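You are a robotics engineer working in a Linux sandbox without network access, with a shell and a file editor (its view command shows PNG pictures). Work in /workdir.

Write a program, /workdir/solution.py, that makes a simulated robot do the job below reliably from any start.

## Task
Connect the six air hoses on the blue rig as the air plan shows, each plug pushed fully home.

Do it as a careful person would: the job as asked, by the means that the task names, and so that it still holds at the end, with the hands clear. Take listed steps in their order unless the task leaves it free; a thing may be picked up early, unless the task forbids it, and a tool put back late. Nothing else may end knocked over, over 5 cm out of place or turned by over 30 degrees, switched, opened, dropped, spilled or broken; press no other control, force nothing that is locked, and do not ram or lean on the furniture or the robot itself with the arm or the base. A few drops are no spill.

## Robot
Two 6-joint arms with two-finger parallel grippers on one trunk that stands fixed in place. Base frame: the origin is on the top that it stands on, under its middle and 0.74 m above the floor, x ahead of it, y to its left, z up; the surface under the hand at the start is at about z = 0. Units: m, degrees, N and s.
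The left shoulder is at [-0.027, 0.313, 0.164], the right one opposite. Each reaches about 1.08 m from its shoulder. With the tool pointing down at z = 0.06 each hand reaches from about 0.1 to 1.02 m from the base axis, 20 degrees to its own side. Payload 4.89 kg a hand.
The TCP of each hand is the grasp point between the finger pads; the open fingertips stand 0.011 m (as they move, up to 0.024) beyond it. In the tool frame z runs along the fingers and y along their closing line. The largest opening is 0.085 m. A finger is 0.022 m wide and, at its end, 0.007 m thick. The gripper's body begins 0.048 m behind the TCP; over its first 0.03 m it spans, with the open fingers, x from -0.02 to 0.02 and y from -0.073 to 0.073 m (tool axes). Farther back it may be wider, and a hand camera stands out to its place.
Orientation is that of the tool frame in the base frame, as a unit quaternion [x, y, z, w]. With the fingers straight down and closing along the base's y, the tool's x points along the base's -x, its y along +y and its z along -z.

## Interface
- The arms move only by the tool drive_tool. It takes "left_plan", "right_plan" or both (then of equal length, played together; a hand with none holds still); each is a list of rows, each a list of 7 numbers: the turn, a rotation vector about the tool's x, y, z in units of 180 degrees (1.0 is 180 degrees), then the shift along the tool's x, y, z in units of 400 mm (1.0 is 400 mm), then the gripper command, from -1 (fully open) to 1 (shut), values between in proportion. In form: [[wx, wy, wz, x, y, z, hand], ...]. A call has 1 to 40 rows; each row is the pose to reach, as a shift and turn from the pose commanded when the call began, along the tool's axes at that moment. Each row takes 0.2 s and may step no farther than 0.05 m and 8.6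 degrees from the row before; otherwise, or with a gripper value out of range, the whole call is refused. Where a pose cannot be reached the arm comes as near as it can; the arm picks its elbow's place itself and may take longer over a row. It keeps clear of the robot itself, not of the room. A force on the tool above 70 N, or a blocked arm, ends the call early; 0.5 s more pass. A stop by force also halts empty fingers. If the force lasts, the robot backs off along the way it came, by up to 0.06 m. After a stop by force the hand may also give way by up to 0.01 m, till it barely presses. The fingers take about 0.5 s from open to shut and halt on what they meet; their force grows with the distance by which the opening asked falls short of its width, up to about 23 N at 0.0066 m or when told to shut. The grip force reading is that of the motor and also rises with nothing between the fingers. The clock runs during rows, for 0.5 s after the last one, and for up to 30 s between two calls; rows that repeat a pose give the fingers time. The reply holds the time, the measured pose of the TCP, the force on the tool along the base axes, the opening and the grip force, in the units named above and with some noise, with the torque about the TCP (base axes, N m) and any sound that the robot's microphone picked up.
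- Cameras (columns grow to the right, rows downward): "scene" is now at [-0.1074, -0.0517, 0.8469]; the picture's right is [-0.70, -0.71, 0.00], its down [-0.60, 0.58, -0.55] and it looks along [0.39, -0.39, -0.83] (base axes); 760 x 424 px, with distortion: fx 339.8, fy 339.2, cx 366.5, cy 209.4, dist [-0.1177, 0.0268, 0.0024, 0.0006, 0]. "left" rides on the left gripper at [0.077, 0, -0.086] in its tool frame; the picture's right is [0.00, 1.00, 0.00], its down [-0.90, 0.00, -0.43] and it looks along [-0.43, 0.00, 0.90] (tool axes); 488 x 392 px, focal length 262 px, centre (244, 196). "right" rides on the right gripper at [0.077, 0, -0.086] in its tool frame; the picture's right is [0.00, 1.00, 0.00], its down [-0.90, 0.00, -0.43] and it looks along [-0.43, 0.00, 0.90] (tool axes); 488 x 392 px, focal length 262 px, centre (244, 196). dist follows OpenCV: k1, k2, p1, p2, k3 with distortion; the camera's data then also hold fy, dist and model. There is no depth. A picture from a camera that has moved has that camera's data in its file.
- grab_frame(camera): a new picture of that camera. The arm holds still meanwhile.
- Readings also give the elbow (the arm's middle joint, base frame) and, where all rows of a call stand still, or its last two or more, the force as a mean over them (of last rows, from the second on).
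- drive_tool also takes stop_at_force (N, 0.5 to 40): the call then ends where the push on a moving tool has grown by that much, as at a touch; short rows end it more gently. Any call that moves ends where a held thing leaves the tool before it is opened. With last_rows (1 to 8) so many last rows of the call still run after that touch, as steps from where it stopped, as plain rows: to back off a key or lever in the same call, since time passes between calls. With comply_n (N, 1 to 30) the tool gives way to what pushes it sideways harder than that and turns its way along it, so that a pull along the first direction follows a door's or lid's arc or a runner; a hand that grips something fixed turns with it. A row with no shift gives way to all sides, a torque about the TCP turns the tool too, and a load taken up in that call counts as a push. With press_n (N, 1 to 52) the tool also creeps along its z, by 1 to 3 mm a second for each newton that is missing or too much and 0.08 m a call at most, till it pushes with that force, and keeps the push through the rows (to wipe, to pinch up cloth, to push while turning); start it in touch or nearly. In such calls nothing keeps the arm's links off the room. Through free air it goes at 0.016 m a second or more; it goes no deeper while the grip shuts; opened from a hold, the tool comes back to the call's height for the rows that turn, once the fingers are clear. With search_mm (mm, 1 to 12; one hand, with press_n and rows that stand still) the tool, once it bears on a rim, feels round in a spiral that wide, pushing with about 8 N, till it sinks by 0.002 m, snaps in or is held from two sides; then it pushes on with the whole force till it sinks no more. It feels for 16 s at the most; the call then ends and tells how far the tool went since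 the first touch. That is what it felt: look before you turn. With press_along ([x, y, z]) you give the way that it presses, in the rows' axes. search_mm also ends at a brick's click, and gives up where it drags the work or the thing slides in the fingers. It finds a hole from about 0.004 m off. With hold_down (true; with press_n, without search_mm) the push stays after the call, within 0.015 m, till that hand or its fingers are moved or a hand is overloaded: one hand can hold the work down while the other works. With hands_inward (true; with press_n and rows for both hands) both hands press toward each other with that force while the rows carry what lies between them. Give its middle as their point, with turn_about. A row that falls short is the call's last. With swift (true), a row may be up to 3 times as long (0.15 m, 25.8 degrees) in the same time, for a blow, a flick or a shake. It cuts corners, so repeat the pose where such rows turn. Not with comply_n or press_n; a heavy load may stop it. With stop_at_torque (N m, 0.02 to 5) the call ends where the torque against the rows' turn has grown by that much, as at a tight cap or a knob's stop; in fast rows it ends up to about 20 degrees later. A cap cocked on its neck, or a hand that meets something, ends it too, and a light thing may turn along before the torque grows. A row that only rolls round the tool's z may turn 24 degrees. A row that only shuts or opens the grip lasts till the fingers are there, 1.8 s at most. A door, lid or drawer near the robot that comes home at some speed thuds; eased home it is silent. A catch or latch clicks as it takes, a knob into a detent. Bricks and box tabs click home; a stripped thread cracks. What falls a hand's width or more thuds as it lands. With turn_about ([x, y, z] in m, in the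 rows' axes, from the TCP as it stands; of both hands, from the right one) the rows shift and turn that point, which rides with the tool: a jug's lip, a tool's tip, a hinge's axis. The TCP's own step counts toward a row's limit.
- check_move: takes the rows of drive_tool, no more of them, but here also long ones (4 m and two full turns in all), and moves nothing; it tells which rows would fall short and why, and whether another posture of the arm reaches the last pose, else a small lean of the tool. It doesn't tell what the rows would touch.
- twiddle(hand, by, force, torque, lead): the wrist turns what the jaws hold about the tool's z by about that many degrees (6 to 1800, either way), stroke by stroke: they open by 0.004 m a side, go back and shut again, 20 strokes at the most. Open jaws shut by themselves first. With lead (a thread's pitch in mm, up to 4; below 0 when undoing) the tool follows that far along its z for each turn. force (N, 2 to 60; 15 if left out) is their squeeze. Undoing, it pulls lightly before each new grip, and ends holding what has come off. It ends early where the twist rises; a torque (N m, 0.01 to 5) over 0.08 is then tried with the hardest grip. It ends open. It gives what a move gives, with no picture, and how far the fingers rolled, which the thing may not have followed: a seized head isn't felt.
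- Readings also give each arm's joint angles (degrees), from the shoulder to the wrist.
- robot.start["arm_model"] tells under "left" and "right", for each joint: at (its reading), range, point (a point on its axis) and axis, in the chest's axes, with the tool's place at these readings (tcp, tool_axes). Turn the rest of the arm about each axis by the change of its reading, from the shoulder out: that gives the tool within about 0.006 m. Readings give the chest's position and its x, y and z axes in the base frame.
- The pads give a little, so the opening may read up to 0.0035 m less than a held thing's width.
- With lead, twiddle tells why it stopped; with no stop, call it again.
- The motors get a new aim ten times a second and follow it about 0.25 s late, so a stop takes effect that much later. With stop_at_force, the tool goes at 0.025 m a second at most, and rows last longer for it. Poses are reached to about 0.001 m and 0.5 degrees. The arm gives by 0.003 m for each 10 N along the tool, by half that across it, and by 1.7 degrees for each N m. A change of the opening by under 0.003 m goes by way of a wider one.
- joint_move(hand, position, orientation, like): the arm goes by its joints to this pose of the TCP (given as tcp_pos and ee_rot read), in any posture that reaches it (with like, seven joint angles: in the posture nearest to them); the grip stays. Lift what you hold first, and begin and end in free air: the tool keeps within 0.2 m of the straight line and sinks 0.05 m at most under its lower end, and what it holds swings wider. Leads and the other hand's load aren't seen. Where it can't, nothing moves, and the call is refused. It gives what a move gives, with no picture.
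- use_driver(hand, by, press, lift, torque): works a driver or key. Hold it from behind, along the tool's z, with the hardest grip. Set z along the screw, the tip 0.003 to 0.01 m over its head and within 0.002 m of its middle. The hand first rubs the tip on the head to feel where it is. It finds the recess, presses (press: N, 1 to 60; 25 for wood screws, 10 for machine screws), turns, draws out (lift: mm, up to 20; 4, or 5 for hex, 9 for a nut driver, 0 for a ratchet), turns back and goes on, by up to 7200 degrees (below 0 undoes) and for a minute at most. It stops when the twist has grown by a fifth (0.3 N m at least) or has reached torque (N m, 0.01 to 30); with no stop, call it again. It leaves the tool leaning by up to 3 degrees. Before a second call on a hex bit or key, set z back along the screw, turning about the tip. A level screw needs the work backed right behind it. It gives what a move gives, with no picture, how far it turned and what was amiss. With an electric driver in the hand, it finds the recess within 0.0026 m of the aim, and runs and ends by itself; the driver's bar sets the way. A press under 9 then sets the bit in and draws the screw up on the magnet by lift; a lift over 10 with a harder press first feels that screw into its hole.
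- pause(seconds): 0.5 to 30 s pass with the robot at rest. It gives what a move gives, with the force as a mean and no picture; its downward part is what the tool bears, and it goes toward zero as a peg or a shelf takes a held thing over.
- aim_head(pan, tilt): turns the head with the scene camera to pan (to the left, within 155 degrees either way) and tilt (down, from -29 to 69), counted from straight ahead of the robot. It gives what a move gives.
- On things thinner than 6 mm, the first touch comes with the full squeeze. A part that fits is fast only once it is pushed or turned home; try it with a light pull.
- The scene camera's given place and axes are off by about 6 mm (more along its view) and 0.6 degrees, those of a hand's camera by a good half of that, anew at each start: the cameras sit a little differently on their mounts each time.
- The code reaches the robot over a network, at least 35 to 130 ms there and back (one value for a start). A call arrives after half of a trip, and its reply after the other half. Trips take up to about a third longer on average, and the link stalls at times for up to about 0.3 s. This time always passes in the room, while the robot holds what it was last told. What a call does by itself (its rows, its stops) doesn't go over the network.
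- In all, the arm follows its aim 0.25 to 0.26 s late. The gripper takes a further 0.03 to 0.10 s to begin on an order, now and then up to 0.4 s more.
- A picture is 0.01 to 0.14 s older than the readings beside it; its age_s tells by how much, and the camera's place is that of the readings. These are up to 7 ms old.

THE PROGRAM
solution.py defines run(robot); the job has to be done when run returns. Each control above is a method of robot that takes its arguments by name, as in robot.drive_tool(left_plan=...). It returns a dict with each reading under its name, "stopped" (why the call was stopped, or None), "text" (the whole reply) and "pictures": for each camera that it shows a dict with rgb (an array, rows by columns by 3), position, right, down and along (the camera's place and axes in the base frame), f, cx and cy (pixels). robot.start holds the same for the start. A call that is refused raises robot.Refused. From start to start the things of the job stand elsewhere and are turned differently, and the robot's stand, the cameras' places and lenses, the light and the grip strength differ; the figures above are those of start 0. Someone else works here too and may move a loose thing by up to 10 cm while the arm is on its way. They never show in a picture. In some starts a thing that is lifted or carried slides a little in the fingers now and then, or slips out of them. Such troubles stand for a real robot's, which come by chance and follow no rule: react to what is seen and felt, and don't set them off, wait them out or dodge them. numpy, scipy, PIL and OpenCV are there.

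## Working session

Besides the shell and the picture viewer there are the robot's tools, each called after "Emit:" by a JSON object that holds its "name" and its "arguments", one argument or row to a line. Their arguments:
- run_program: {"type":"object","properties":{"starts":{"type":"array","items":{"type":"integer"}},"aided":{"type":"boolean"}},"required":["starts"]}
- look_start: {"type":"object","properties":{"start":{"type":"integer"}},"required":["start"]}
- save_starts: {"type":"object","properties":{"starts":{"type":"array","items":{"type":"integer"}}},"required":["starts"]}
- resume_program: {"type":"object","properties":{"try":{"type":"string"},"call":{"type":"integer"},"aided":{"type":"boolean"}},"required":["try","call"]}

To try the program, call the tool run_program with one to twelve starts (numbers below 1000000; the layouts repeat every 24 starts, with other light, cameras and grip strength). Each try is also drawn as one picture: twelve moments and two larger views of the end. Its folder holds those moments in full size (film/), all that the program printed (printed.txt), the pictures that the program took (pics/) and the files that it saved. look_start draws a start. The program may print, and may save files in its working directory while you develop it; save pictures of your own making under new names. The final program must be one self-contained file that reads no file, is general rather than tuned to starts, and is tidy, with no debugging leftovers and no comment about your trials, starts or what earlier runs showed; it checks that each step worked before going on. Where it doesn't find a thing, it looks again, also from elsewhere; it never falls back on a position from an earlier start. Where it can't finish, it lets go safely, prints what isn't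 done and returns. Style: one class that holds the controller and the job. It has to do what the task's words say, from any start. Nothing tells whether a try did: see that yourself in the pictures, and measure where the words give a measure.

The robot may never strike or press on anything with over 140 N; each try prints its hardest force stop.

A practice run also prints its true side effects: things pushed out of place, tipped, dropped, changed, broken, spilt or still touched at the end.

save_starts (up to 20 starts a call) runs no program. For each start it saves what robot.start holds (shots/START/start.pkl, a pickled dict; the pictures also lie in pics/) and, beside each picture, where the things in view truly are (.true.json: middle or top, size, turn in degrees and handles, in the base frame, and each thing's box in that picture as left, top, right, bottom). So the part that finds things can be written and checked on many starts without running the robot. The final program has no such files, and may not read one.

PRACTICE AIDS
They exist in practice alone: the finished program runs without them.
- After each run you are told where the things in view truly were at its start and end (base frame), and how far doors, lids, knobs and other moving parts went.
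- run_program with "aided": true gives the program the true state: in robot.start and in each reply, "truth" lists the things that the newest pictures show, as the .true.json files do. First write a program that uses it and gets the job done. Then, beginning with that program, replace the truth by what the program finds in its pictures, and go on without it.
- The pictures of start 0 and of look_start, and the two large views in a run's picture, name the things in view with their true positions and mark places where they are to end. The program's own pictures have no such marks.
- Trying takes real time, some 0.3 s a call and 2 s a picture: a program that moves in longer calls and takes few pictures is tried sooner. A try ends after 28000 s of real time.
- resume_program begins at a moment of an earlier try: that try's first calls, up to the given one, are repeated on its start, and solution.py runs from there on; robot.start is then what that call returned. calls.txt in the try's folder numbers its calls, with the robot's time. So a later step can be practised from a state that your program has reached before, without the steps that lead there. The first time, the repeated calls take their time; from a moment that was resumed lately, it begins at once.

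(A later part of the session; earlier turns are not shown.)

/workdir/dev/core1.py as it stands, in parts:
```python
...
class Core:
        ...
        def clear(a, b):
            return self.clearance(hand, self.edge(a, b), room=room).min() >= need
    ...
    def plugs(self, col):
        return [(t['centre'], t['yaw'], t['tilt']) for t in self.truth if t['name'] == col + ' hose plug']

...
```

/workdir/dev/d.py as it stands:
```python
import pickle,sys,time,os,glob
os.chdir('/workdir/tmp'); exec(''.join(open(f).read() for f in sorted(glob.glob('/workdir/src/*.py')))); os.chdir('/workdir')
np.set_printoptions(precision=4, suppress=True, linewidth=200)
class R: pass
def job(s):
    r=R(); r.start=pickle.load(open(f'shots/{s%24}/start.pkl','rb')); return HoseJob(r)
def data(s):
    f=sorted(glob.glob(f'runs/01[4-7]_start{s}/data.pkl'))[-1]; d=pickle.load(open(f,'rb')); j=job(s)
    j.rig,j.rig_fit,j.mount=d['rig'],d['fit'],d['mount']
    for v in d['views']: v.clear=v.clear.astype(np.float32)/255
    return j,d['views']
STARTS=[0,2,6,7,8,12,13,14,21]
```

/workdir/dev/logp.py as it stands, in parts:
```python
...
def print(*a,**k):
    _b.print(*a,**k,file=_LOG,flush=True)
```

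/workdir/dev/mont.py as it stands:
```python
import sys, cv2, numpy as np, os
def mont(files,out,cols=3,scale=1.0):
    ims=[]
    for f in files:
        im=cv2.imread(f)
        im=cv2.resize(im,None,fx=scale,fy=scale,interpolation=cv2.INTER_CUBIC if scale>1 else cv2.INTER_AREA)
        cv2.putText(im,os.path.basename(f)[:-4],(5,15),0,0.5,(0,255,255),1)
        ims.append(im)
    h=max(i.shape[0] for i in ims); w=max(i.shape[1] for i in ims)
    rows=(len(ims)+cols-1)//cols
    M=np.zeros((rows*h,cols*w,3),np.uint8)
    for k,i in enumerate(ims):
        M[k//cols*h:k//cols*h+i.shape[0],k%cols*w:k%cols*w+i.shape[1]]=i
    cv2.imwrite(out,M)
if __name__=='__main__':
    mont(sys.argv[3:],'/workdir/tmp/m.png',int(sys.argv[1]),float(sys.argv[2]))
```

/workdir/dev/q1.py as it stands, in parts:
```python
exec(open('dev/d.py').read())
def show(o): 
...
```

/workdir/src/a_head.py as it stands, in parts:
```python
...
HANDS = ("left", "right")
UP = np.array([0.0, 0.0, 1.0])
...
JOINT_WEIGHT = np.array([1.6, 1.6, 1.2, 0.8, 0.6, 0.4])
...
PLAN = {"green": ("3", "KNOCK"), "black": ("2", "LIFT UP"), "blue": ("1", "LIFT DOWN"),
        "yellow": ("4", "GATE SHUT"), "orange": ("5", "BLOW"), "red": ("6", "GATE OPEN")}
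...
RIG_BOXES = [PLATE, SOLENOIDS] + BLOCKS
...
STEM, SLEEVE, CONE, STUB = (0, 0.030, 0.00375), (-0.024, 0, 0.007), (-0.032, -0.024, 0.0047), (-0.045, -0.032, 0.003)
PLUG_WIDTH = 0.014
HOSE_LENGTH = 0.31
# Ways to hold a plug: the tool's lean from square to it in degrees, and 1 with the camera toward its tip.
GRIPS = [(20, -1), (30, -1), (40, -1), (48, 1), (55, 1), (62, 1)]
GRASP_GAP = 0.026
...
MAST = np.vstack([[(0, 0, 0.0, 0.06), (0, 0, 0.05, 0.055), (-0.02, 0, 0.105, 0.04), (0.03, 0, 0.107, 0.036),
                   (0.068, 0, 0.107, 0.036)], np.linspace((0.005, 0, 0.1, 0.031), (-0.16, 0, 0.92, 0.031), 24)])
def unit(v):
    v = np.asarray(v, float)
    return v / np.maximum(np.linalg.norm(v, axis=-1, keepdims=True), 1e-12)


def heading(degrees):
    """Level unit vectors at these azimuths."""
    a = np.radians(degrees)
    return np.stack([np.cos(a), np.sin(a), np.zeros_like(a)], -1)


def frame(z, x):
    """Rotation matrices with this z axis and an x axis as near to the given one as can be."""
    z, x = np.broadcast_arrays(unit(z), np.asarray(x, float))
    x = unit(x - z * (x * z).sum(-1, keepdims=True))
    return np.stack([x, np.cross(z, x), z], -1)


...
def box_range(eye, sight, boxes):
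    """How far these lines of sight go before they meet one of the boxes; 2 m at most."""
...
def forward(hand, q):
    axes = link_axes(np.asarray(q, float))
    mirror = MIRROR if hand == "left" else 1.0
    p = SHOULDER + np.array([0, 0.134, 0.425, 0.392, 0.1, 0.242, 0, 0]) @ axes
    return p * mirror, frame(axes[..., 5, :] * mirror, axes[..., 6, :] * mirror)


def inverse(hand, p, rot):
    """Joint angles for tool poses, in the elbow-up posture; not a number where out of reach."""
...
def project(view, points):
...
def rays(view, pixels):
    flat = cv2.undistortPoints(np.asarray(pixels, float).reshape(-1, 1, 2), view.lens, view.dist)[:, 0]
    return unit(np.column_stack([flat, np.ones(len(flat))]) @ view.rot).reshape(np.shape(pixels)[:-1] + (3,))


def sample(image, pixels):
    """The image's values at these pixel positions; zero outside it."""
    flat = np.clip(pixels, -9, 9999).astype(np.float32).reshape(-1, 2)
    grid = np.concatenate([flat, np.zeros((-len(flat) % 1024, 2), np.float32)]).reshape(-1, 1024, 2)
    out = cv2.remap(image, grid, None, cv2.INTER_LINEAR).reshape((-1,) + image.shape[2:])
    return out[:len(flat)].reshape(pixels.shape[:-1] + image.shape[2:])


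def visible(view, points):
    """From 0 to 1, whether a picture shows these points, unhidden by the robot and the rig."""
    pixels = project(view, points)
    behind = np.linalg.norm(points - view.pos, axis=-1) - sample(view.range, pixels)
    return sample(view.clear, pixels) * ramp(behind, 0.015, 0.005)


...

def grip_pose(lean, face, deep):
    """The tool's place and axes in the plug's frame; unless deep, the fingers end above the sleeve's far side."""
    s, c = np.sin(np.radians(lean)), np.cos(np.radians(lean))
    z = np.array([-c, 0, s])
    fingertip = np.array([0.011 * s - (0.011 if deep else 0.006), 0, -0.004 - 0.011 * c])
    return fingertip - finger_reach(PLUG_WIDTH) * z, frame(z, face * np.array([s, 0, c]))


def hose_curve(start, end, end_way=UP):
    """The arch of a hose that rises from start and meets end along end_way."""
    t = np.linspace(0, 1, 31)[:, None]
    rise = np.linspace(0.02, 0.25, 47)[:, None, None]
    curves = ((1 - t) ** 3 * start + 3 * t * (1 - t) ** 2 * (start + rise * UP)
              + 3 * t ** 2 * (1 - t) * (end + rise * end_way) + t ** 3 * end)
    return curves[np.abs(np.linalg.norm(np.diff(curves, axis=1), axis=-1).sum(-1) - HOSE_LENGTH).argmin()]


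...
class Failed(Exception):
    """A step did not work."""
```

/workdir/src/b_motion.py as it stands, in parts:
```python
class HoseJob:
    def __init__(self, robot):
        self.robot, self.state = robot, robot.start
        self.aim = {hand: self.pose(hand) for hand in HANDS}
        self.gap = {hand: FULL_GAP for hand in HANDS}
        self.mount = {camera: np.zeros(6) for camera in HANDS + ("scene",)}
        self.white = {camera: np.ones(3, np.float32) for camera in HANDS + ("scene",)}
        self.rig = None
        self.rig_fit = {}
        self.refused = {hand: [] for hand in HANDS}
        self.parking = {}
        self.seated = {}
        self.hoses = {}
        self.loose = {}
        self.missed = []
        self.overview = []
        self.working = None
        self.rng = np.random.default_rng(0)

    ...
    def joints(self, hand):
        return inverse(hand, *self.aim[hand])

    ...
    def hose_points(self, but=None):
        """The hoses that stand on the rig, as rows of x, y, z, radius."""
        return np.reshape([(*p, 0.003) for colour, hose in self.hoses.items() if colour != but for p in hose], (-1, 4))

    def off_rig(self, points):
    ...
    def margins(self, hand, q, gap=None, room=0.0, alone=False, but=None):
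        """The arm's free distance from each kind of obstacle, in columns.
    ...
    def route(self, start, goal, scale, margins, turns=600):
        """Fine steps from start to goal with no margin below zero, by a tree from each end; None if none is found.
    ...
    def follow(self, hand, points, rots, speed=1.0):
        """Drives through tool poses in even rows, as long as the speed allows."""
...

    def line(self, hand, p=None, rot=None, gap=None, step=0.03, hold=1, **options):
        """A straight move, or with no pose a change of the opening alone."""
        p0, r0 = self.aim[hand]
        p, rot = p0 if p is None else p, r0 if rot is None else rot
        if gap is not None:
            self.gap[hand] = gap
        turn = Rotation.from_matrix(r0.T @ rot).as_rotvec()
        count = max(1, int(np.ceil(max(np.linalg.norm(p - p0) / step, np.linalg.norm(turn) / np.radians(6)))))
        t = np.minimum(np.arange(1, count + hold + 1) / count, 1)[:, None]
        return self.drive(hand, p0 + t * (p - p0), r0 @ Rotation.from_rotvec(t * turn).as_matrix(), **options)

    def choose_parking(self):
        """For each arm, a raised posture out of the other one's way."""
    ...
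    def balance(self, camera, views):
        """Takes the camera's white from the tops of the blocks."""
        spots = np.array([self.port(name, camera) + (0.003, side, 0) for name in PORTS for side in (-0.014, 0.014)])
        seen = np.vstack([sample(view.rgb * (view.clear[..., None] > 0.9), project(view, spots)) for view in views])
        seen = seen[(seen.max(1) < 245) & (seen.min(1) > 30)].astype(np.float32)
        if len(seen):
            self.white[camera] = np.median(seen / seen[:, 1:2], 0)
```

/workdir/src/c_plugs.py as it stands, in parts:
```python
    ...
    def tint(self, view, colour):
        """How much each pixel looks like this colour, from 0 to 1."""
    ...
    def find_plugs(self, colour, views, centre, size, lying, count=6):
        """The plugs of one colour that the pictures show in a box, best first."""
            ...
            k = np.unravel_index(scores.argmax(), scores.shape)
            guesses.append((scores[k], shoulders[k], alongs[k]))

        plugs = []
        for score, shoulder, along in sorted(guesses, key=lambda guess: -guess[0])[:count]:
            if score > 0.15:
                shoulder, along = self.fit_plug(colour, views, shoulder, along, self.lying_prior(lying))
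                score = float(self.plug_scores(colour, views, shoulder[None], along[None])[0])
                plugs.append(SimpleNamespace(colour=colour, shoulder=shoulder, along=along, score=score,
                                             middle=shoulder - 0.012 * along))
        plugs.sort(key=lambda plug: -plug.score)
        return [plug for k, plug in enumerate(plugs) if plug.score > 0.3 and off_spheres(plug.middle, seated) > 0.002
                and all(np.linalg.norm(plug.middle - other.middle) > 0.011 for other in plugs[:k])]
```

Emit:
{"name": "run_program", "arguments": {
  "starts": [2,21],
  "aided": true
}}

```text
start 2: the program ran to its end; ended at 205 s after 91 calls; force stops 0; side effects: none; picture: runs/021_start2/film.png
truly, at the start (base frame, m): blue air hose middle [0.263, -0.802, 0.004]; blue hose plug middle [0.171, -0.744, 0.007], turned -110.0 degrees; blue hose plug middle [0.155, -0.787, 0.007], turned -110.0 degrees; black air hose middle [0.293, -0.334, 0.009]; black hose plug middle [0.184, -0.338, 0.007], turned -76.0 degrees; black hose plug middle [0.195, -0.382, 0.007], turned -76.0 degrees; green air hose middle [0.364, -0.155, 0.004]; green hose plug middle [0.255, -0.14, 0.007], turned -86.0 degrees; green hose plug middle [0.259, -0.186, 0.007], turned -86.0 degrees; yellow air hose middle [0.325, -0.943, 0.004]; yellow hose plug middle [0.228, -0.893, 0.007], turned -105.0 degrees; yellow hose plug middle [0.216, -0.937, 0.007], turned -105.0 degrees; orange air hose middle [0.433, -0.761, 0.004]; orange hose plug middle [0.334, -0.753, 0.007], turned -84.0 degrees; orange hose plug middle [0.337, -0.796, 0.008], turned -85.0 degrees; red air hose middle [0.412, -0.328, 0.004]
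truly, at the end (base frame, m): blue air hose middle [0.263, -0.802, 0.004]; blue hose plug middle [0.171, -0.744, 0.007], turned -110.0 degrees; blue hose plug middle [0.155, -0.787, 0.007], turned -110.0 degrees; black air hose middle [0.386, -0.515, 0.158]; black hose plug middle [0.423, -0.494, 0.071], turned -145.0 degrees; black hose plug middle [0.383, -0.521, 0.039], turned -149.0 degrees; green air hose middle [0.38, -0.508, 0.169]; green hose plug middle [0.342, -0.49, 0.055], turned -38.0 degrees; green hose plug middle [0.423, -0.538, 0.071], turned -40.0 degrees; yellow air hose middle [0.325, -0.943, 0.004]; yellow hose plug middle [0.228, -0.893, 0.007], turned -105.0 degrees; yellow hose plug middle [0.216, -0.937, 0.007], turned -105.0 degrees; orange air hose middle [0.433, -0.761, 0.004]; orange hose plug middle [0.334, -0.753, 0.007], turned -84.0 degrees; orange hose plug middle [0.337, -0.796, 0.008], turned -85.0 degrees; red air hose middle [0.412, -0.328, 0.004]

start 21: the program ran to its end; ended at 112 s after 52 calls; force stops 0; side effects: none; picture: runs/021_start21/film.png
truly, at the start (base frame, m): blue air hose middle [0.235, -0.605, 0.005]; blue hose plug middle [0.128, -0.57, 0.007], turned -82.0 degrees; blue hose plug middle [0.135, -0.616, 0.007], turned -82.0 degrees; black air hose middle [0.444, -0.159, 0.006]; black hose plug middle [0.356, -0.131, 0.007], turned -112.0 degrees; black hose plug middle [0.339, -0.173, 0.007], turned -112.0 degrees; green air hose middle [0.453, 0.127, 0.004]; green hose plug middle [0.354, 0.08, 0.007], turned -53.0 degrees; green hose plug middle [0.382, 0.043, 0.007], turned -53.0 degrees; yellow air hose middle [0.281, -0.67, 0.004]; yellow hose plug middle [0.173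, -0.686, 0.007], turned -69.0 degrees; yellow hose plug middle [0.189, -0.729, 0.007], turned -69.0 degrees; orange air hose middle [0.384, -0.537, 0.004]; orange hose plug middle [0.274, -0.542, 0.007], turned -73.0 degrees; orange hose plug middle [0.287, -0.584, 0.007], turned -75.0 degrees; red air hose middle [0.25, -0.064, 0.004]
truly, at the end (base frame, m): blue air hose middle [0.235, -0.605, 0.005]; black air hose middle [0.444, -0.159, 0.006]; black hose plug middle [0.356, -0.131, 0.007], turned -112.0 degrees; black hose plug middle [0.339, -0.173, 0.007], turned -112.0 degrees; green air hose middle [0.403, -0.361, 0.166]; green hose plug middle [0.423, -0.338, 0.071], turned -137.0 degrees; green hose plug middle [0.404, -0.286, 0.089], turned -145.0 degrees; yellow air hose middle [0.281, -0.67, 0.004]; yellow hose plug middle [0.173, -0.686, 0.007], turned -69.0 degrees; yellow hose plug middle [0.189, -0.729, 0.007], turned -69.0 degrees; orange hose plug middle [0.287, -0.584, 0.007], turned -75.0 degrees; red air hose middle [0.25, -0.064, 0.004]; red hose plug middle [0.145, -0.095, 0.007], turned -61.0 degrees; red hose plug middle [0.167, -0.136, 0.007], turned -61.0 degrees; air plan middle [0.599, -0.282, 0.133], turned -91.0 degrees
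```

```bash
cd /workdir; for s in 2 21; do cat runs/021_start$s/log.txt | grep -v "stop_at_force': 8} $" | cut -c1-170; done
```

```text
  calibrate #9 left 4 [ 0.3538 -0.5594 -0.0006 -0.     -0.0002 -0.0002] (1 s)
  calibrate #23 right 4 [ 0.3541 -0.5604  0.0002  0.0004  0.0003 -0.001 ] (2 s)
green 0 t 59.1 real 30
  find_plugs #27 green: [ 0.2574 -0.1853  0.0068] [-1.   -0.07 -0.01] 0.88 | [ 0.2542 -0.1395  0.0063] [-1.   -0.07  0.01] 0.87 (2 s)
  find_plugs #31 green: [ 0.2543 -0.1412  0.0074] [-1.   -0.08  0.  ] 0.99 | [ 0.2576 -0.1869  0.0073] [-1.   -0.07 -0.  ] 0.99 (1 s)
  plan_carry #31 r 3 az230 lean48 f+1 c0.12 st130 from194 True (0 s)
  take #36 at [ 0.0191 -0.     -0.0291] gap 0.0138 (0 s)
  stand_second #46 [-0.0155  0.0139 -0.    ] side 1 truth [[-0.019, 0.019, 0.031, -42.0, 10], [0.012, -0.015, 0.055, -41.0, 1]] (2 s)
   #48 right rows 1 t 107 F [-0.1, 0.27, 5.41] gap 0.0138 {'press_n': 18, 'search_mm': 6} ['stopped in row 1 (right hand): it sank and bears again, or i', 'snap']
  push_home #48 True ['the right tool went since the first touch: [0.0004, -0.0006, -0.014]'] (2 s)
green 1 t 109.5 real 69
  find_plugs #55 green: [ 0.4023 -0.5134  0.0991] [ 0.36 -0.08 -0.93] 0.97 (1 s)
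  sight_standing #55 truth [[0.4, -0.516, 0.099, -42.0, 21], [0.423, -0.538, 0.071, -40.0, 0]] (3 s)
  plan_carry #55 r KNOCK az80 lean48 f+1 c0.04 from78 True (0 s)
  take #60 at [ 0.0136 -0.     -0.0279] gap 0.0134 (0 s)
   #63 right rows 1 t 140 F [-0.57, 0.35, 5.03] gap 0.0134 {'press_n': 18, 'search_mm': 6} ['stopped in row 1 (right hand): it sank and bears again, or i', 'snap']
  push_home #63 True ['the right tool went since the first touch: [0.0005, 0.0009, -0.0123]'] (0 s)
black 0 t 142.6 real 93
  find_plugs #65 black: [ 0.1809 -0.3371  0.0065] [-0.98 -0.21  0.03] 0.74 | [ 0.1921 -0.383   0.0069] [-0.97 -0.23  0.05] 0.72 (3 s)
  find_plugs #69 black: [ 0.1936 -0.3831  0.0071] [-0.97 -0.22  0.01] 0.97 | [ 0.1823 -0.3384  0.0074] [-0.97 -0.23  0.02] 0.93 (1 s)
  plan_carry #69 r 2 az120 lean55 f+1 c0.47 st-140 from12 True (0 s)
  take #74 at [ 0.0159 -0.     -0.0311] gap 0.014 (0 s)
  stand_second #80 [-0.0141 -0.0169 -0.    ] side -1 truth [[-0.01, -0.01, 0.043, -146.0, 1], [-0.014, -0.025, 0.031, -143.0, 11]] (1 s)
   #82 right rows 1 t 184 F [-0.98, 0.98, 6.46] gap 0.014 {'press_n': 18, 'search_mm': 6} ['stopped in row 1 (right hand): it sank and bears again, or i', 'snap']
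  push_home #82 True ['the right tool went since the first touch: [-0.0015, 0.0019, -0.029]'] (1 s)
black 1 t 186.6 real 132
  find_plugs #89 black: [ 0.4024 -0.5248  0.0957] [-0.44  0.83 -0.34] 0.32 (2 s)
  find_plugs #89 black: [ 0.4586 -0.6047  0.0602] [ 0.01  0.67 -0.74] 0.51 (2 s)
  sight_standing #89 truth [[0.423, -0.494, 0.071, -145.0, 0], [0.383, -0.521, 0.039, -149.0, 8]] (5 s)
  plan_carry #89 r LIFT UP az70 lean48 f+1 c2.62 from69 True (1 s)
 ! take failed: the black plug is no longer there
FAILED the black plug is no longer there
done 149 s
  calibrate #9 left 4 [ 0.3547 -0.3603 -0.0005 -0.0004 -0.      0.0033] (2 s)
  calibrate #22 right 4 [ 0.3538 -0.3597  0.0004 -0.0011  0.0003  0.0005] (1 s)
green 0 t 51.2 real 28
  find_plugs #26 green: [0.354  0.0792 0.0055] [-0.8  -0.6  -0.01] 0.78 | [0.3819 0.0426 0.0059] [-0.8 -0.6 -0. ] 0.74 (1 s)
  find_plugs #30 green: [0.3531 0.0794 0.0077] [-0.79 -0.61  0.  ] 0.99 | [0.3809 0.0431 0.0077] [-0.79 -0.61 -0.  ] 0.99 (1 s)
  plan_carry #30 r 3 az130 lean48 f+1 c0.35 st-130 from29 True (0 s)
  take #35 at [ 0.0185 -0.     -0.0289] gap 0.0142 (0 s)
  stand_second #41 [-0.0163 -0.0227 -0.    ] side -1 truth [[0.005, 0.008, 0.052, -138.0, 1], [-0.022, -0.024, 0.031, -136.0, 10]] (1 s)
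   #43 right rows 1 t 92 F [-0.16, 0.37, 5.82] gap 0.0142 {'press_n': 18, 'search_mm': 6} ['stopped in row 1 (right hand): it sank and bears again, or i', 'snap']
  push_home #43 True ['the right tool went since the first touch: [0.0, 0.0002, -0.0199]'] (1 s)
green 1 t 94.2 real 58
  find_plugs #50 green: [ 0.3902 -0.3558  0.1031] [-0.5   0.73 -0.47] 0.42 (2 s)
  find_plugs #50 green: [ 0.3902 -0.3548  0.1031] [-0.46  0.74 -0.49] 0.48 (2 s)
  sight_standing #50 truth [[0.423, -0.338, 0.071, -137.0, 0], [0.404, -0.286, 0.089, -145.0, 56]] (6 s)
  plan_carry #50 r KNOCK az270 lean48 f+1 c0.68 from212 False (0 s)
  plan_carry #50 r KNOCK az270 lean40 f-1 c0.68 from212 False (0 s)
  plan_carry #50 r KNOCK az270 lean48 f+1 c0.73 from219 False (0 s)
  plan_carry #50 r KNOCK az260 lean62 f+1 c0.80 from212 True (0 s)
 ! take failed: the green plug is no longer there
FAILED the green plug is no longer there
done 75 s
```

```bash
cd /workdir; python3 dev/mont.py 4 0.85 $(ls runs/021_start2/pics/*.png | tail -6 | head -4) $(ls runs/021_start21/pics/*.png | tail -6 | head -4) $(ls runs/021_start2/pics/*.png | tail -2) $(ls runs/021_start21/pics/*.png | tail -2)
```

```text
(no output)
```

View /workdir/tmp/m.png

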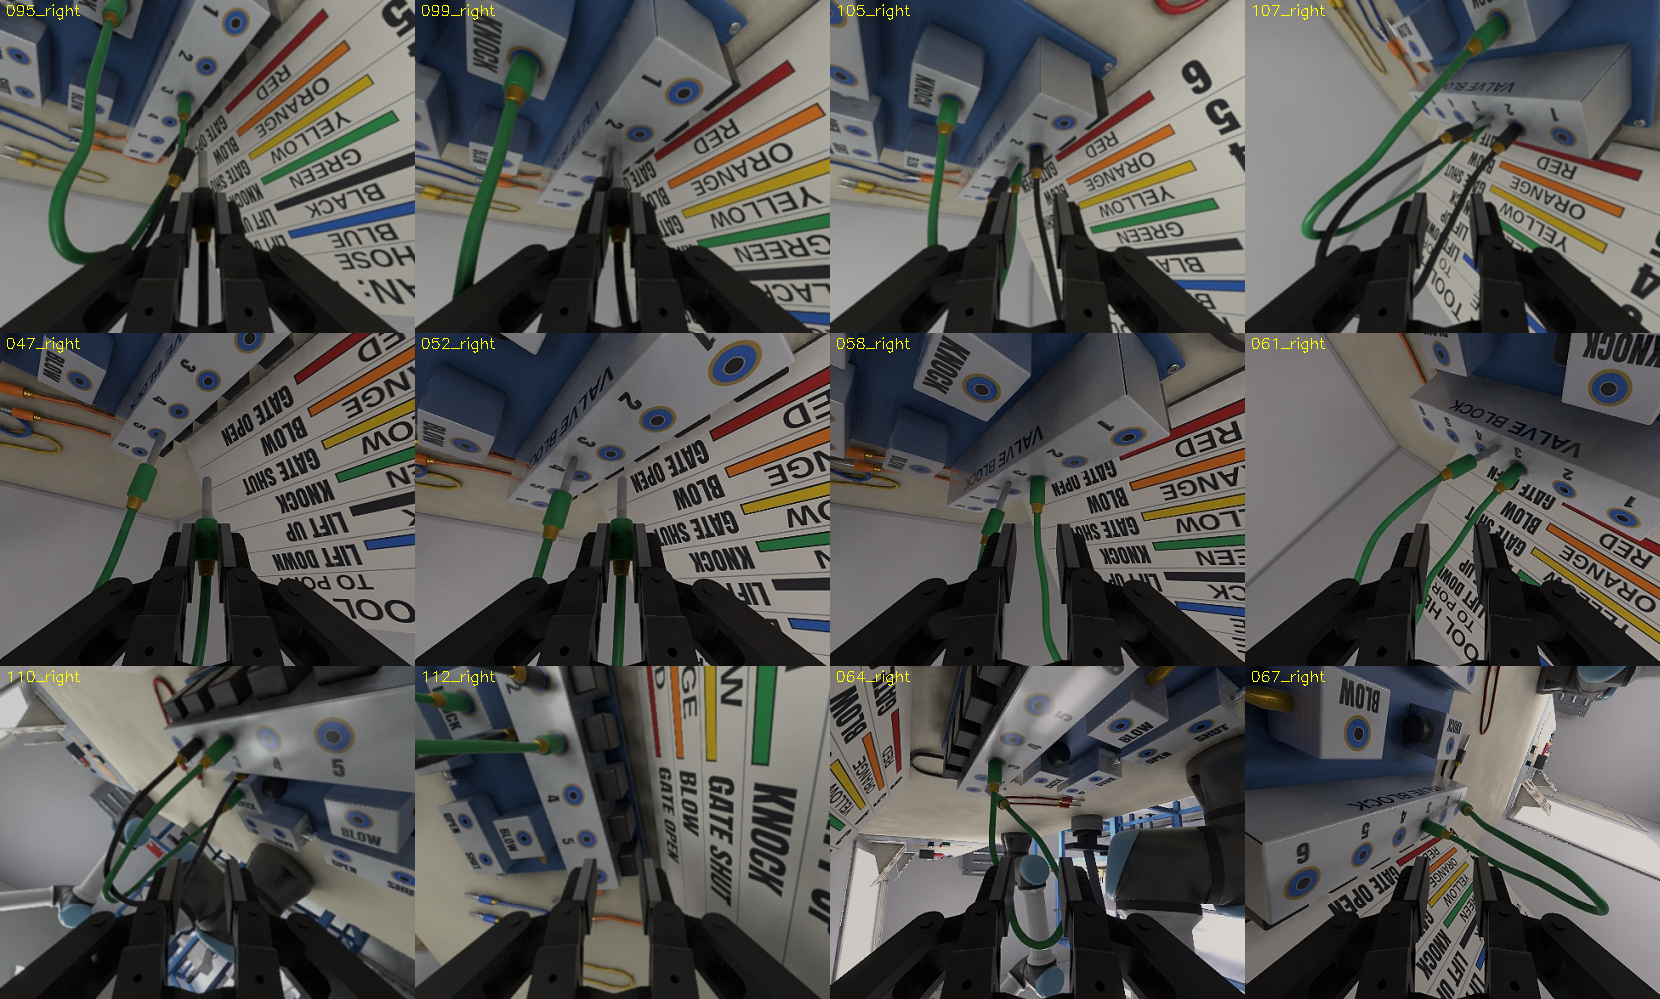

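```bash
cd /workdir; python3 - <<'E'
s=open('dev/d.py').read()
s=s.replace("    for v in d['views']: v.clear=v.clear.astype(np.float32)/255\n","""    for v in d['views']: fixv(j,v)
    j.choose_parking()
    for h in HANDS: j.balance(h,[v for v in d['views'] if v.camera==h]); j.aim[h]=forward(h,j.parking[h])
""")
s=s.replace("def data(s):","""def fixv(j,v):
    v.clear=v.clear.astype(np.float32)/255; h,w=v.clear.shape; v.maps={}
    px=np.stack(np.meshgrid(np.arange(1.5,w,4),np.arange(1.5,h,4)),-1)
    v.range=cv2.resize(box_range(v.pos-j.rig,rays(v,px),RIG_BOXES).astype(np.float32),(w,h))
def data(s):""")
open('dev/d.py','w').write(s)
E
cat > dev/q2.py <<'E'
exec(open('dev/d.py').read())
names='table rig mast arm wall shelf card own own2 ref seated'.split()
for s,cs in ((8,'green yellow orange'),(12,'blue yellow orange red'),(13,'green orange'),(14,'black')):
    j,views=data(s); print('start',s,j.rig)
    for c in cs.split():
        P=j.find_plugs(c,views,j.rig+[-0.07,0,0.007],(0.3,0.53,0),True)[:2]
        for p in P:
            print(' ',c,p.shoulder.round(3),'dir %.0f'%np.degrees(np.arctan2(p.along[1],p.along[0])))
            for h in HANDS:
                fr=frame(p.along,UP+[1e-3,0,0])@frame(UP,heading(np.array([0,15,-15,30,-30,45,-45,60,-60])))
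                out=[]
                for lean,face in GRIPS+[(0,1),(0,-1),(-25,1),(-25,-1)]:
                    at,axes=grip_pose(lean,face,False); way=at+np.outer([0,0.035,0.075],-axes[:,2])
                    q=inverse(h,p.shoulder+way@fr.transpose(0,2,1),(fr@axes)[:,None]); m=j.margins(h,q,gap=GRASP_GAP,alone=True).min(-2)[:,:11]
                    k=m.min(-1).argmax(); out.append('%d%s:%s'%(lean,'+-'[face<0],'ok%d'%(m.min(-1)>=0).sum() if m[k].min()>=0 else 'IK' if m[k].min()<-0.9 else '%s%.0f'%(names[m[k].argmin()],m[k].min()*1000)))
                print('     ',h,' '.join(out))
E
python3 dev/q2.py
```

```text
start 8 [ 0.3036 -0.0105  0.    ]
  green [0.11  0.323 0.007] dir -177
      left 20-:own-2 30-:table-2 40-:table-2 48+:table-6 55+:table-2 62+:own-1 0+:table-10 0-:table-7 -25+:table-15 -25-:table-15
      right 20-:arm-53 30-:arm-58 40-:arm-40 48+:arm-28 55+:arm-40 62+:card-41 0+:arm-61 0-:arm-61 -25+:arm-73 -25-:mast-74
  green [0.113 0.278 0.007] dir -177
      left 20-:table-2 30-:table-2 40-:table-2 48+:table-2 55+:own-0 62+:ok1 0+:table-7 0-:table-7 -25+:table-14 -25-:table-14
      right 20-:rig-47 30-:arm-50 40-:rig-37 48+:rig-22 55+:table-25 62+:card-30 0+:mast-52 0-:mast-52 -25+:arm-64 -25-:mast-76
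  yellow [ 0.298 -0.441  0.007] dir 175
      left 20-:card-3 30-:card-53 40-:card-88 48+:card-128 55+:IK 62+:IK 0+:table-4 0-:table-4 -25+:arm-38 -25-:arm-38
      right 20-:card-10 30-:card-16 40-:card-69 48+:card-51 55+:card-37 62+:wall-48 0+:table-4 0-:table-11 -25+:wall-219 -25-:wall-219
  yellow [ 0.302 -0.395  0.007] dir 175
      left 20-:table-2 30-:card-37 40-:card-86 48+:card-104 55+:card-150 62+:IK 0+:ok1 0-:ok1 -25+:arm-32 -25-:rig-24
      right 20-:table-6 30-:card-22 40-:card-78 48+:card-41 55+:card-34 62+:wall-36 0+:table-3 0-:wall-5 -25+:table-17 -25-:table-17
  orange [ 0.085 -0.084  0.006] dir 180
      left 20-:ok1 30-:ok1 40-:rig-9 48+:ok1 55+:rig-4 62+:rig-15 0+:mast-19 0-:mast-19 -25+:arm-42 -25-:arm-50
      right 20-:ok1 30-:ok1 40-:rig-9 48+:ok1 55+:rig-4 62+:rig-15 0+:mast-36 0-:mast-36 -25+:wall-27 -25-:wall-27
  orange [ 0.086 -0.13   0.007] dir -179
      left 20-:table-2 30-:table-2 40-:rig-3 48+:ok1 55+:rig-5 62+:rig-11 0+:mast-13 0-:mast-13 -25+:arm-47 -25-:arm-47
      right 20-:table-2 30-:ok1 40-:rig-8 48+:ok1 55+:table-2 62+:table-6 0+:mast-6 0-:mast-6 -25+:mast-51 -25-:mast-51
start 12 [ 0.2033 -0.0094  0.    ]
  blue [ 0.093 -0.317  0.009] dir -176
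      left 20-:arm-27 30-:rig-12 40-:arm-15 48+:card-45 55+:card-73 62+:card-95 0+:arm-69 0-:arm-69 -25+:mast-92 -25-:mast-92
      right 20-:table-2 30-:table-1 40-:table-1 48+:card-11 55+:wall-36 62+:card-28 0+:table-10 0-:table-10 -25+:table-14 -25-:table-14
  blue [ 0.089 -0.258  0.008] dir -180
      left 20-:mast-33 30-:arm-18 40-:table-8 48+:arm-21 55+:card-48 62+:card-73 0+:arm-76 0-:arm-76 -25+:arm-85 -25-:arm-85
      right 20-:table-5 30-:table-0 40-:table-0 48+:table-0 55+:card-18 62+:card-30 0+:table-9 0-:table-9 -25+:wall-26 -25-:wall-26
  yellow [-0.007 -0.312  0.01 ] dir -168
      left 20-:mast-88 30-:mast-58 40-:arm-68 48+:rig-60 55+:rig-59 62+:arm-76 0+:arm-82 0-:arm-82 -25+:arm-49 -25-:arm-73
      right 20-:table-8 30-:own-8 40-:own-5 48+:table-8 55+:table-9 62+:own-21 0+:mast-41 0-:mast-41 -25+:table-14 -25-:table-14
  yellow [-0.022 -0.27   0.009] dir -164
      left 20-:arm-82 30-:arm-83 40-:rig-67 48+:rig-55 55+:arm-52 62+:arm-40 0+:arm-69 0-:arm-72 -25+:mast-51 -25-:arm-63
      right 20-:wall-17 30-:table-5 40-:wall-1 48+:table-4 55+:table-5 62+:table-5 0+:wall-52 0-:wall-52 -25+:table-14 -25-:table-14
  orange [ 0.199 -0.26   0.013] dir 172
      left 20-:ok2 30-:card-28 40-:card-58 48+:card-79 55+:card-93 62+:card-106 0+:rig-13 0-:ok3 -25+:mast-41 -25-:mast-41
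      right 20-:ok1 30-:card-24 40-:wall-53 48+:wall-52 55+:wall-47 62+:card-58 0+:table-2 0-:table-2 -25+:table-10 -25-:table-10
  orange [ 0.217 -0.191  0.007] dir 159
      left 20-:card-2 30-:card-26 40-:card-61 48+:card-76 55+:card-101 62+:card-111 0+:ok1 0-:ok1 -25+:mast-18 -25-:mast-18
      right 20-:card-2 30-:card-29 40-:card-46 48+:card-38 55+:card-61 62+:card-66 0+:wall-4 0-:wall-4 -25+:table-11 -25-:table-11
  red [0.18  0.237 0.007] dir -176
      left 20-:table-1 30-:table-1 40-:card-23 48+:card-10 55+:card-24 62+:card-42 0+:table-2 0-:table-2 -25+:table-13 -25-:table-13
      right 20-:arm-4 30-:card-6 40-:card-41 48+:card-69 55+:card-88 62+:card-105 0+:mast-16 0-:mast-16 -25+:mast-67 -25-:mast-67
  red [0.178 0.276 0.007] dir -173
      left 20-:table-0 30-:ok2 40-:table-4 48+:table-4 55+:table-4 62+:table-8 0+:table-6 0-:table-6 -25+:table-13 -25-:table-13
      right 20-:card-13 30-:arm-5 40-:card-29 48+:card-58 55+:card-78 62+:card-95 0+:arm-32 0-:arm-32 -25+:mast-88 -25-:mast-88
start 13 [ 0.2544 -0.0601  0.    ]
  green [0.029 0.24  0.006] dir 174
      left 20-:table-1 30-:table-1 40-:table-1 48+:table-1 55+:table-1 62+:table-2 0+:table-3 0-:table-3 -25+:table-11 -25-:table-11
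      right 20-:arm-58 30-:rig-52 40-:mast-41 48+:arm-41 55+:arm-40 62+:arm-37 0+:arm-48 0-:arm-52 -25+:mast-26 -25-:mast-45
  green [0.031 0.286 0.006] dir 173
      left 20-:table-4 30-:table-4 40-:table-4 48+:table-7 55+:table-8 62+:own-6 0+:table-7 0-:table-7 -25+:table-14 -25-:table-14
      right 20-:arm-83 30-:mast-50 40-:arm-49 48+:rig-55 55+:arm-52 62+:arm-50 0+:arm-59 0-:mast-80 -25+:mast-42 -25-:arm-60
  orange [ 0.072 -0.18   0.007] dir -149
      left 20-:arm-13 30-:table-3 40-:rig-7 48+:rig-5 55+:rig-12 62+:rig-23 0+:mast-53 0-:mast-53 -25+:mast-38 -25-:mast-38
      right 20-:table-3 30-:table-3 40-:rig-7 48+:rig-5 55+:rig-12 62+:rig-23 0+:wall-11 0-:wall-11 -25+:table-14 -25-:table-14
  orange [ 0.122 -0.15   0.007] dir 35
      left 20-:mast-58 30-:arm-44 40-:arm-39 48+:arm-39 55+:arm-51 62+:arm-57 0+:mast-44 0-:mast-44 -25+:rig-13 -25-:rig-13
      right 20-:table-6 30-:table-5 40-:table-5 48+:table-9 55+:shelf-17 62+:shelf-20 0+:wall-4 0-:wall-4 -25+:rig-13 -25-:rig-13
start 14 [ 0.3545 -0.4597  0.    ]
  black [ 0.179 -0.299  0.007] dir 145
      left 20-:table-2 30-:rig-7 40-:rig-18 48+:table-6 55+:IK 62+:IK 0+:table-3 0-:table-3 -25+:table-11 -25-:table-11
      right 20-:table-2 30-:rig-7 40-:own-11 48+:rig-4 55+:rig-6 62+:rig-20 0+:table-3 0-:table-3 -25+:table-14 -25-:table-14
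  black [ 0.153 -0.337  0.006] dir 147
      left 20-:table-4 30-:arm-30 40-:rig-15 48+:arm-6 55+:IK 62+:IK 0+:table-7 0-:table-7 -25+:mast-31 -25-:mast-31
      right 20-:table-4 30-:ok1 40-:rig-1 48+:rig-4 55+:rig-12 62+:rig-12 0+:table-7 0-:table-7 -25+:table-16 -25-:table-16
```

```bash
cd /workdir; python3 - <<'E'
s=open('src/b_motion.py').read()
s=s.replace('''        """The hoses that stand on the rig, as rows of x, y, z, radius."""
        return np.reshape([(*p, 0.003) for colour, hose in self.hoses.items() if colour != but for p in hose], (-1, 4))
''','''        """The room that the hoses on the rig may take up, as rows of x, y, z, radius."""
        sway = np.sin(np.linspace(0, np.pi, 31))
        return np.vstack([MAST[:0]] + [np.column_stack([hose, 0.003 + sway * (0.045 if colour in self.loose else 0.012)])
                                       for colour, hose in self.hoses.items() if colour != but])
''')
a=s.index("    def go("); b=s.index("    def line(")
s=s[:a]+'''    def way_out(self, hand, q, room):
        """Steps that draw the hand back along its fingers till it has this much room, as far as that helps."""
        p, rot = forward(hand, q)
        steps = inverse(hand, p - np.arange(0, 0.13, 0.01)[:, None] * rot[:, 2], rot[None])
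        margins = self.margins(hand, steps, room=room)
        useful = (margins[:-1].min(-1) < 0) & (margins[1:] > np.minimum(margins[:-1] - 0.001, 0.002)).all(-1)
        useful &= np.abs(np.diff(steps, axis=0)).max(-1) < 0.3
        return np.vstack([q, steps[1:np.argmin(np.append(useful, False)) + 1]])

    def go(self, hand, goal, room=0.03):
        """Takes the empty hand to these joint angles on a path that keeps clear of everything."""
        for share in (1, 1, 0.5, 0.2, 0.2):
            leave, arrive = self.way_out(hand, self.joints(hand), room), self.way_out(hand, goal, room)[::-1]
            steps = self.route(leave[-1], arrive[0], JOINT_WEIGHT, lambda q: self.margins(hand, q, room=room * share))
            if steps is None:
                continue
            if self.follow(hand, *forward(hand, np.vstack([leave, steps, arrive]))):
                return
            if self.state["stopped"]:
                raise Failed("the %s arm was stopped: %s" % (hand, self.state["stopped"]))
        raise Failed("no free way for the %s arm" % hand)

'''+s[b:]
s=s.replace("        self.overview = []\n","        self.overview = {}\n")
open('src/b_motion.py','w').write(s)

s=open('src/a_head.py').read()
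s=s.replace('''def grip_pose(lean, face, deep):
    """The tool's place and axes in the plug's frame; unless deep, the fingers end above the sleeve's far side."""''','''def grip_pose(lean, face, depth):
    """The tool's place and axes in the plug's frame, with the fingers ending this far beyond its axis."""''')
s=s.replace("0.011 * s - (0.011 if deep else 0.006), 0,","0.011 * abs(s) - depth, 0,")
s=s.replace("PLUG_WIDTH = 0.014\nHOSE_LENGTH = 0.31\n","PLUG_WIDTH, HOSE_WIDTH, HOSE_LENGTH = 0.014, 0.006, 0.31\n")
s=s.replace("GRIPS = [(20, -1),","GRIPS = [(10, -1), (20, -1),")
s=s.replace('''def hose_curve(''','''def plug_at(colour, shoulder, along, score=1.0):
    return SimpleNamespace(colour=colour, shoulder=shoulder, along=along, score=score, middle=shoulder - 0.012 * along)


def laid_flat(shoulder, along, tolerance):
    """A plug's pose, set flat on the table if it nearly is."""
    if np.abs(shoulder[2] + along[2] * np.array([0, SLEEVE[0]]) - SLEEVE[2]).max() > tolerance:
        return shoulder, along
    return np.r_[shoulder[:2], SLEEVE[2]], unit(along * [1, 1, 0])


def hose_curve(''')
open('src/a_head.py','w').write(s)

s=open('src/c_plugs.py').read()
s=s.replace('''                plugs.append(SimpleNamespace(colour=colour, shoulder=shoulder, along=along, score=score,
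                                             middle=shoulder - 0.012 * along))''','''                plugs.append(plug_at(colour, *laid_flat(shoulder, along, 0.0025), score))''')
s+='''
    def hose_evidence(self, colour, views, points, ways):
        """How well a thin line of this colour shows at these points and runs these ways, from 0 to 1."""
        total, weights = 0, 0.1
        for view in views:
            across = 0.008 * unit(np.cross(ways, points - view.pos))
            middle, left, right = sample(self.tint(view, colour), project(view, [points, points + across, points - across]))
            weight = visible(view, points) * np.minimum(0.45 / np.linalg.norm(points - view.pos, axis=-1), 1.5) ** 2
            total, weights = total + weight * np.maximum(middle - 0.5 * (left + right), 0), weights + weight
        return total / weights

    def trace(self, plug, twin, views):
        """Follows a hose over the table from one of its plugs, toward the other if that is known."""
        count, turns = 39, np.arange(-27, 28, 4.5)
        step = HOSE_LENGTH / count
        lines = (plug.shoulder + CONE[0] * plug.along)[None, None]
        azimuths, scores = np.degrees(np.arctan2(-plug.along[1:2], -plug.along[:1])), np.zeros(1)
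        for k in range(count):
            azimuths = azimuths[:, None] + turns
            points = lines[:, -1:] + step * heading(azimuths)
            points[..., 2] = 0.005
            scores = scores[:, None] + self.hose_evidence(plug.colour, views, points, heading(azimuths)) - (turns / 55) ** 2
            if twin is not None:
                rest = np.linalg.norm(points - twin.shoulder - CONE[0] * twin.along, axis=-1)
                scores -= 20 * np.maximum(rest - (count - k) * step, 0)
            order = np.argsort(-scores, None)
            cells = np.column_stack([points.reshape(-1, 3)[order, :2] // 0.002, azimuths.ravel()[order] // 9])
            keep = np.unravel_index(order[np.sort(np.unique(cells, axis=0, return_index=True)[1])[:400]], scores.shape)
            lines, azimuths, scores = np.hstack([lines[keep[0]], points[keep][:, None]]), azimuths[keep], scores[keep]
        return lines[0]
'''
open('src/c_plugs.py','w').write(s)
E
cat > dev/p5.py <<'E'
exec(open('dev/d.py').read())
ims=[]
for s in (list(map(int,sys.argv[1:])) or STARTS):
    j,views=data(s); sv=[v for v in views if v.kind=='survey']
    x,y=np.mgrid[0.25:-0.38:-0.002,0.6:-0.54:-0.002]; G=j.rig+np.stack([x,y,0*x+0.004],-1)
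    W=np.array([visible(v,G)*unit(v.pos-G)[...,2]**6/np.linalg.norm(v.pos-G,axis=-1)**2 for v in sv]); I=np.array([sample(v.rgb,project(v,G)) for v in sv])
    im=np.take_along_axis(I,W.argmax(0)[None,...,None],0)[0]*(W.max(0)>0)[...,None]; im=np.ascontiguousarray(im[...,::-1]).astype(np.uint8)
    px=lambda p:(int(round((0.6-(p[1]-j.rig[1]))/0.002)),int(round((0.25-(p[0]-j.rig[0]))/0.002)))
    out=[]
    for c in PLAN:
        P=j.find_plugs(c,sv,j.rig+[-0.07,0,0.007],(0.3,0.53,0),True)[:2]
        t=time.time()
        if not P: out.append(c+' none'); continue
        L=j.trace(P[0],P[1] if len(P)>1 else None,sv); e=j.hose_evidence(c,sv,L,unit(np.gradient(L,axis=0)))
        out.append('%s %s e%.2f %.1fs'%(c,[round(p.score,2) for p in P],e.mean(),time.time()-t))
        for p in L: cv2.circle(im,px(p),1,(255,255,0),-1)
        for p in P: cv2.line(im,px(p.shoulder),px(p.shoulder+0.03*p.along),(255,0,255),1)
    print(s,'; '.join(out)); cv2.putText(im,str(s),(5,20),0,0.7,(0,255,255),2); ims.append(im)
while len(ims)%3: ims.append(0*im)
cv2.imwrite('tmp/m.png',np.vstack([np.hstack(ims[k:k+3]) for k in range(0,len(ims),3)]))
E
python3 dev/p5.py
```

```text
0 green [0.77, 0.74] e0.91 1.3s; black [0.98, 0.97] e0.93 1.0s; blue [0.98, 0.85] e0.76 1.1s; yellow [0.98, 0.97] e0.88 1.2s; orange [0.98, 0.98] e0.90 1.2s; red [0.98, 0.94] e0.92 0.9sTraceback (most recent call last):
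  File "/workdir/dev/p5.py", line 4, in <module>
    j,views=data(s); sv=[v for v in views if v.kind=='survey']
                                             ^^^^^^
AttributeError: 'types.SimpleNamespace' object has no attribute 'kind'
```

View /workdir/tmp/m.png

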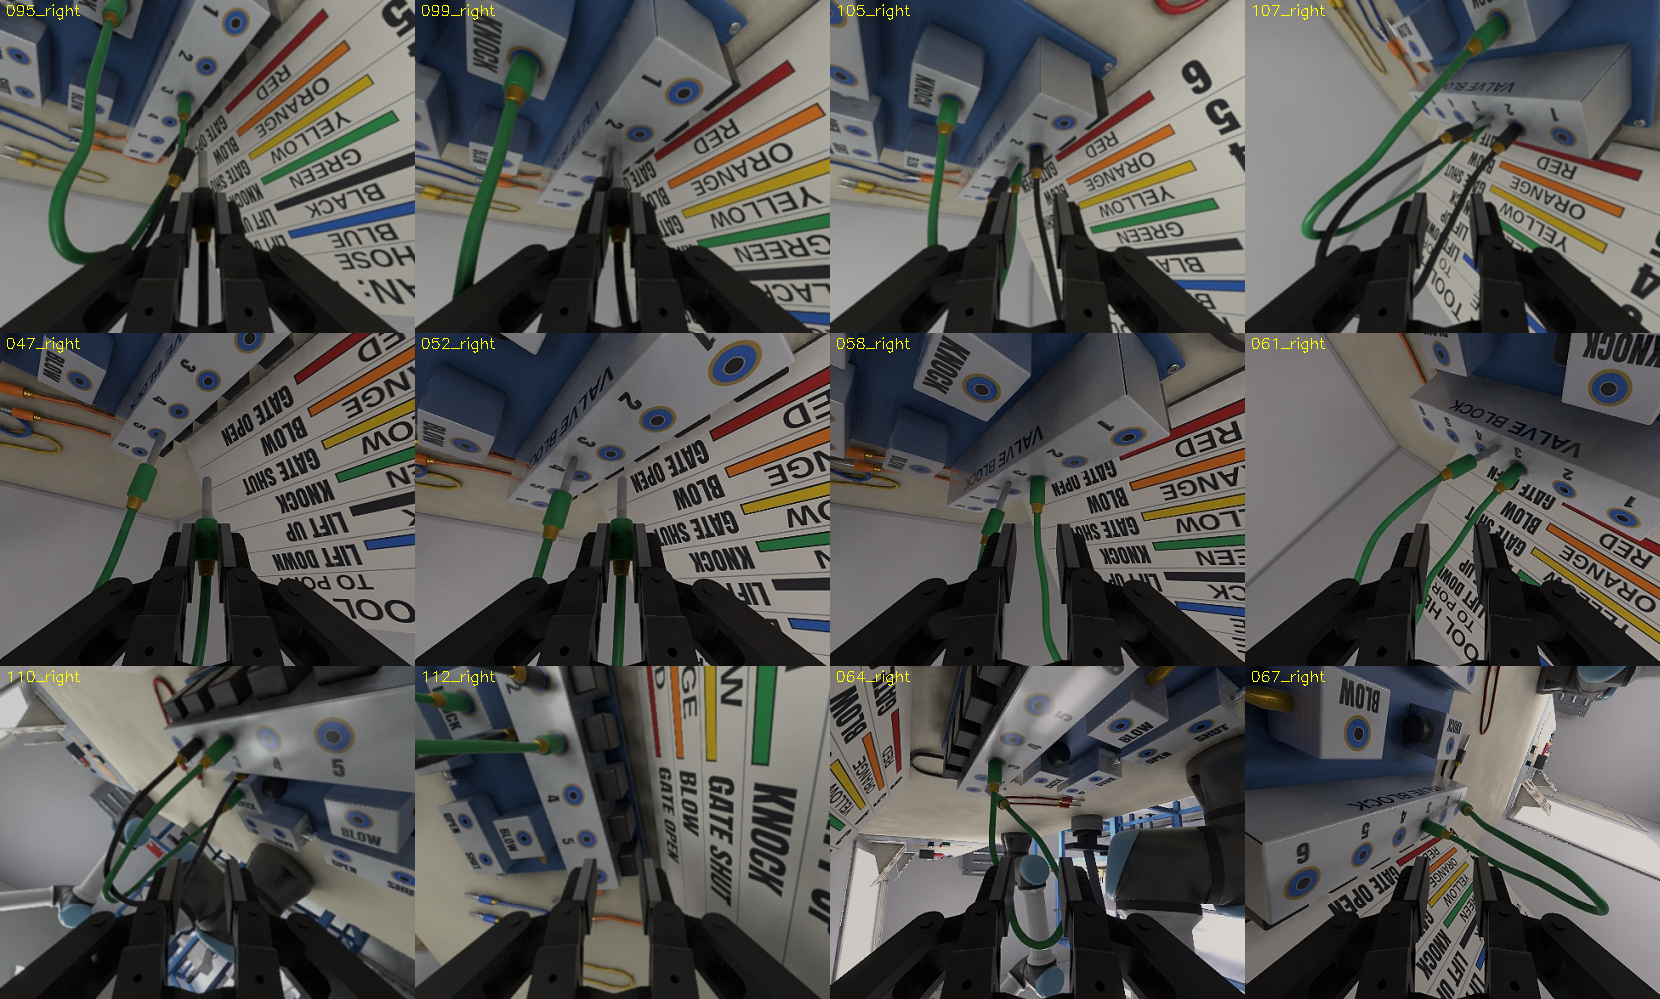

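```bash
cd /workdir; sed -i 's/01\[4-7\]/01[4-6]/' dev/d.py; python3 dev/p5.py
```

```text
0 green [0.77, 0.74] e0.91 1.2s; black [0.98, 0.97] e0.93 1.2s; blue [0.98, 0.85] e0.76 1.1s; yellow [0.98, 0.97] e0.88 1.2s; orange [0.98, 0.98] e0.90 1.2s; red [0.98, 0.94] e0.92 1.2s
2 green [0.92, 0.92] e0.89 1.2s; black [0.92, 0.7] e0.85 1.2s; blue [0.89, 0.89] e0.79 0.9s; yellow [0.97, 0.97] e0.93 1.0s; orange [0.95, 0.95] e0.91 1.1s; red [0.97, 0.97] e0.90 1.1s
6 green [0.97, 0.97] e0.51 1.3s; black [0.71, 0.71] e0.89 1.2s; blue [0.9, 0.87] e0.92 1.2s; yellow [0.98, 0.87] e0.70 1.3s; orange [0.96, 0.5] e0.93 1.2s; red [0.98, 0.97] e0.90 1.1s
7 green [0.84, 0.8] e0.82 1.0s; black [0.86, 0.72] e0.61 0.9s; blue [0.87, 0.8] e0.84 0.7s; yellow [0.98, 0.98] e0.91 1.2s; orange [0.97, 0.95] e0.92 1.2s; red [0.98, 0.97] e0.85 1.2s
8 green [0.94, 0.93] e0.81 1.2s; black [0.81, 0.8] e0.29 1.1s; blue [0.98, 0.93] e0.29 1.2s; yellow [0.97, 0.97] e0.93 1.1s; orange [0.93] e0.84 1.1s; red [0.85, 0.82] e0.85 1.3s
12 green [0.87, 0.84] e0.89 1.1s; black [0.93, 0.91] e0.37 1.2s; blue [0.96, 0.89] e0.82 1.0s; yellow [0.38, 0.3] e0.39 1.2s; orange [0.98, 0.96] e0.59 1.0s; red [0.98, 0.97] e0.44 1.1s
13 green [0.73, 0.68] e0.54 1.0s; black [0.77, 0.59] e0.60 0.8s; blue [0.98, 0.98] e0.90 1.0s; yellow [0.96, 0.96] e0.95 1.0s; orange [0.74, 0.4] e0.70 1.2s; red [0.74, 0.67] e0.83 0.8s
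14 green [0.98, 0.98] e0.91 0.9s; black [0.96, 0.86] e0.32 0.7s; blue [0.96, 0.95] e0.92 1.1s; yellow [0.95, 0.94] e0.92 0.8s; orange [0.97, 0.92] e0.94 0.9s; red [0.98, 0.98] e0.93 1.0s
21 green [0.67, 0.65] e0.86 0.9s; black [0.96, 0.94] e0.56 0.9s; blue [0.97, 0.96] e0.94 1.1s; yellow [0.97, 0.97] e0.85 1.0s; orange [0.98, 0.98] e0.94 1.0s; red [0.98, 0.98] e0.92 0.8s
```

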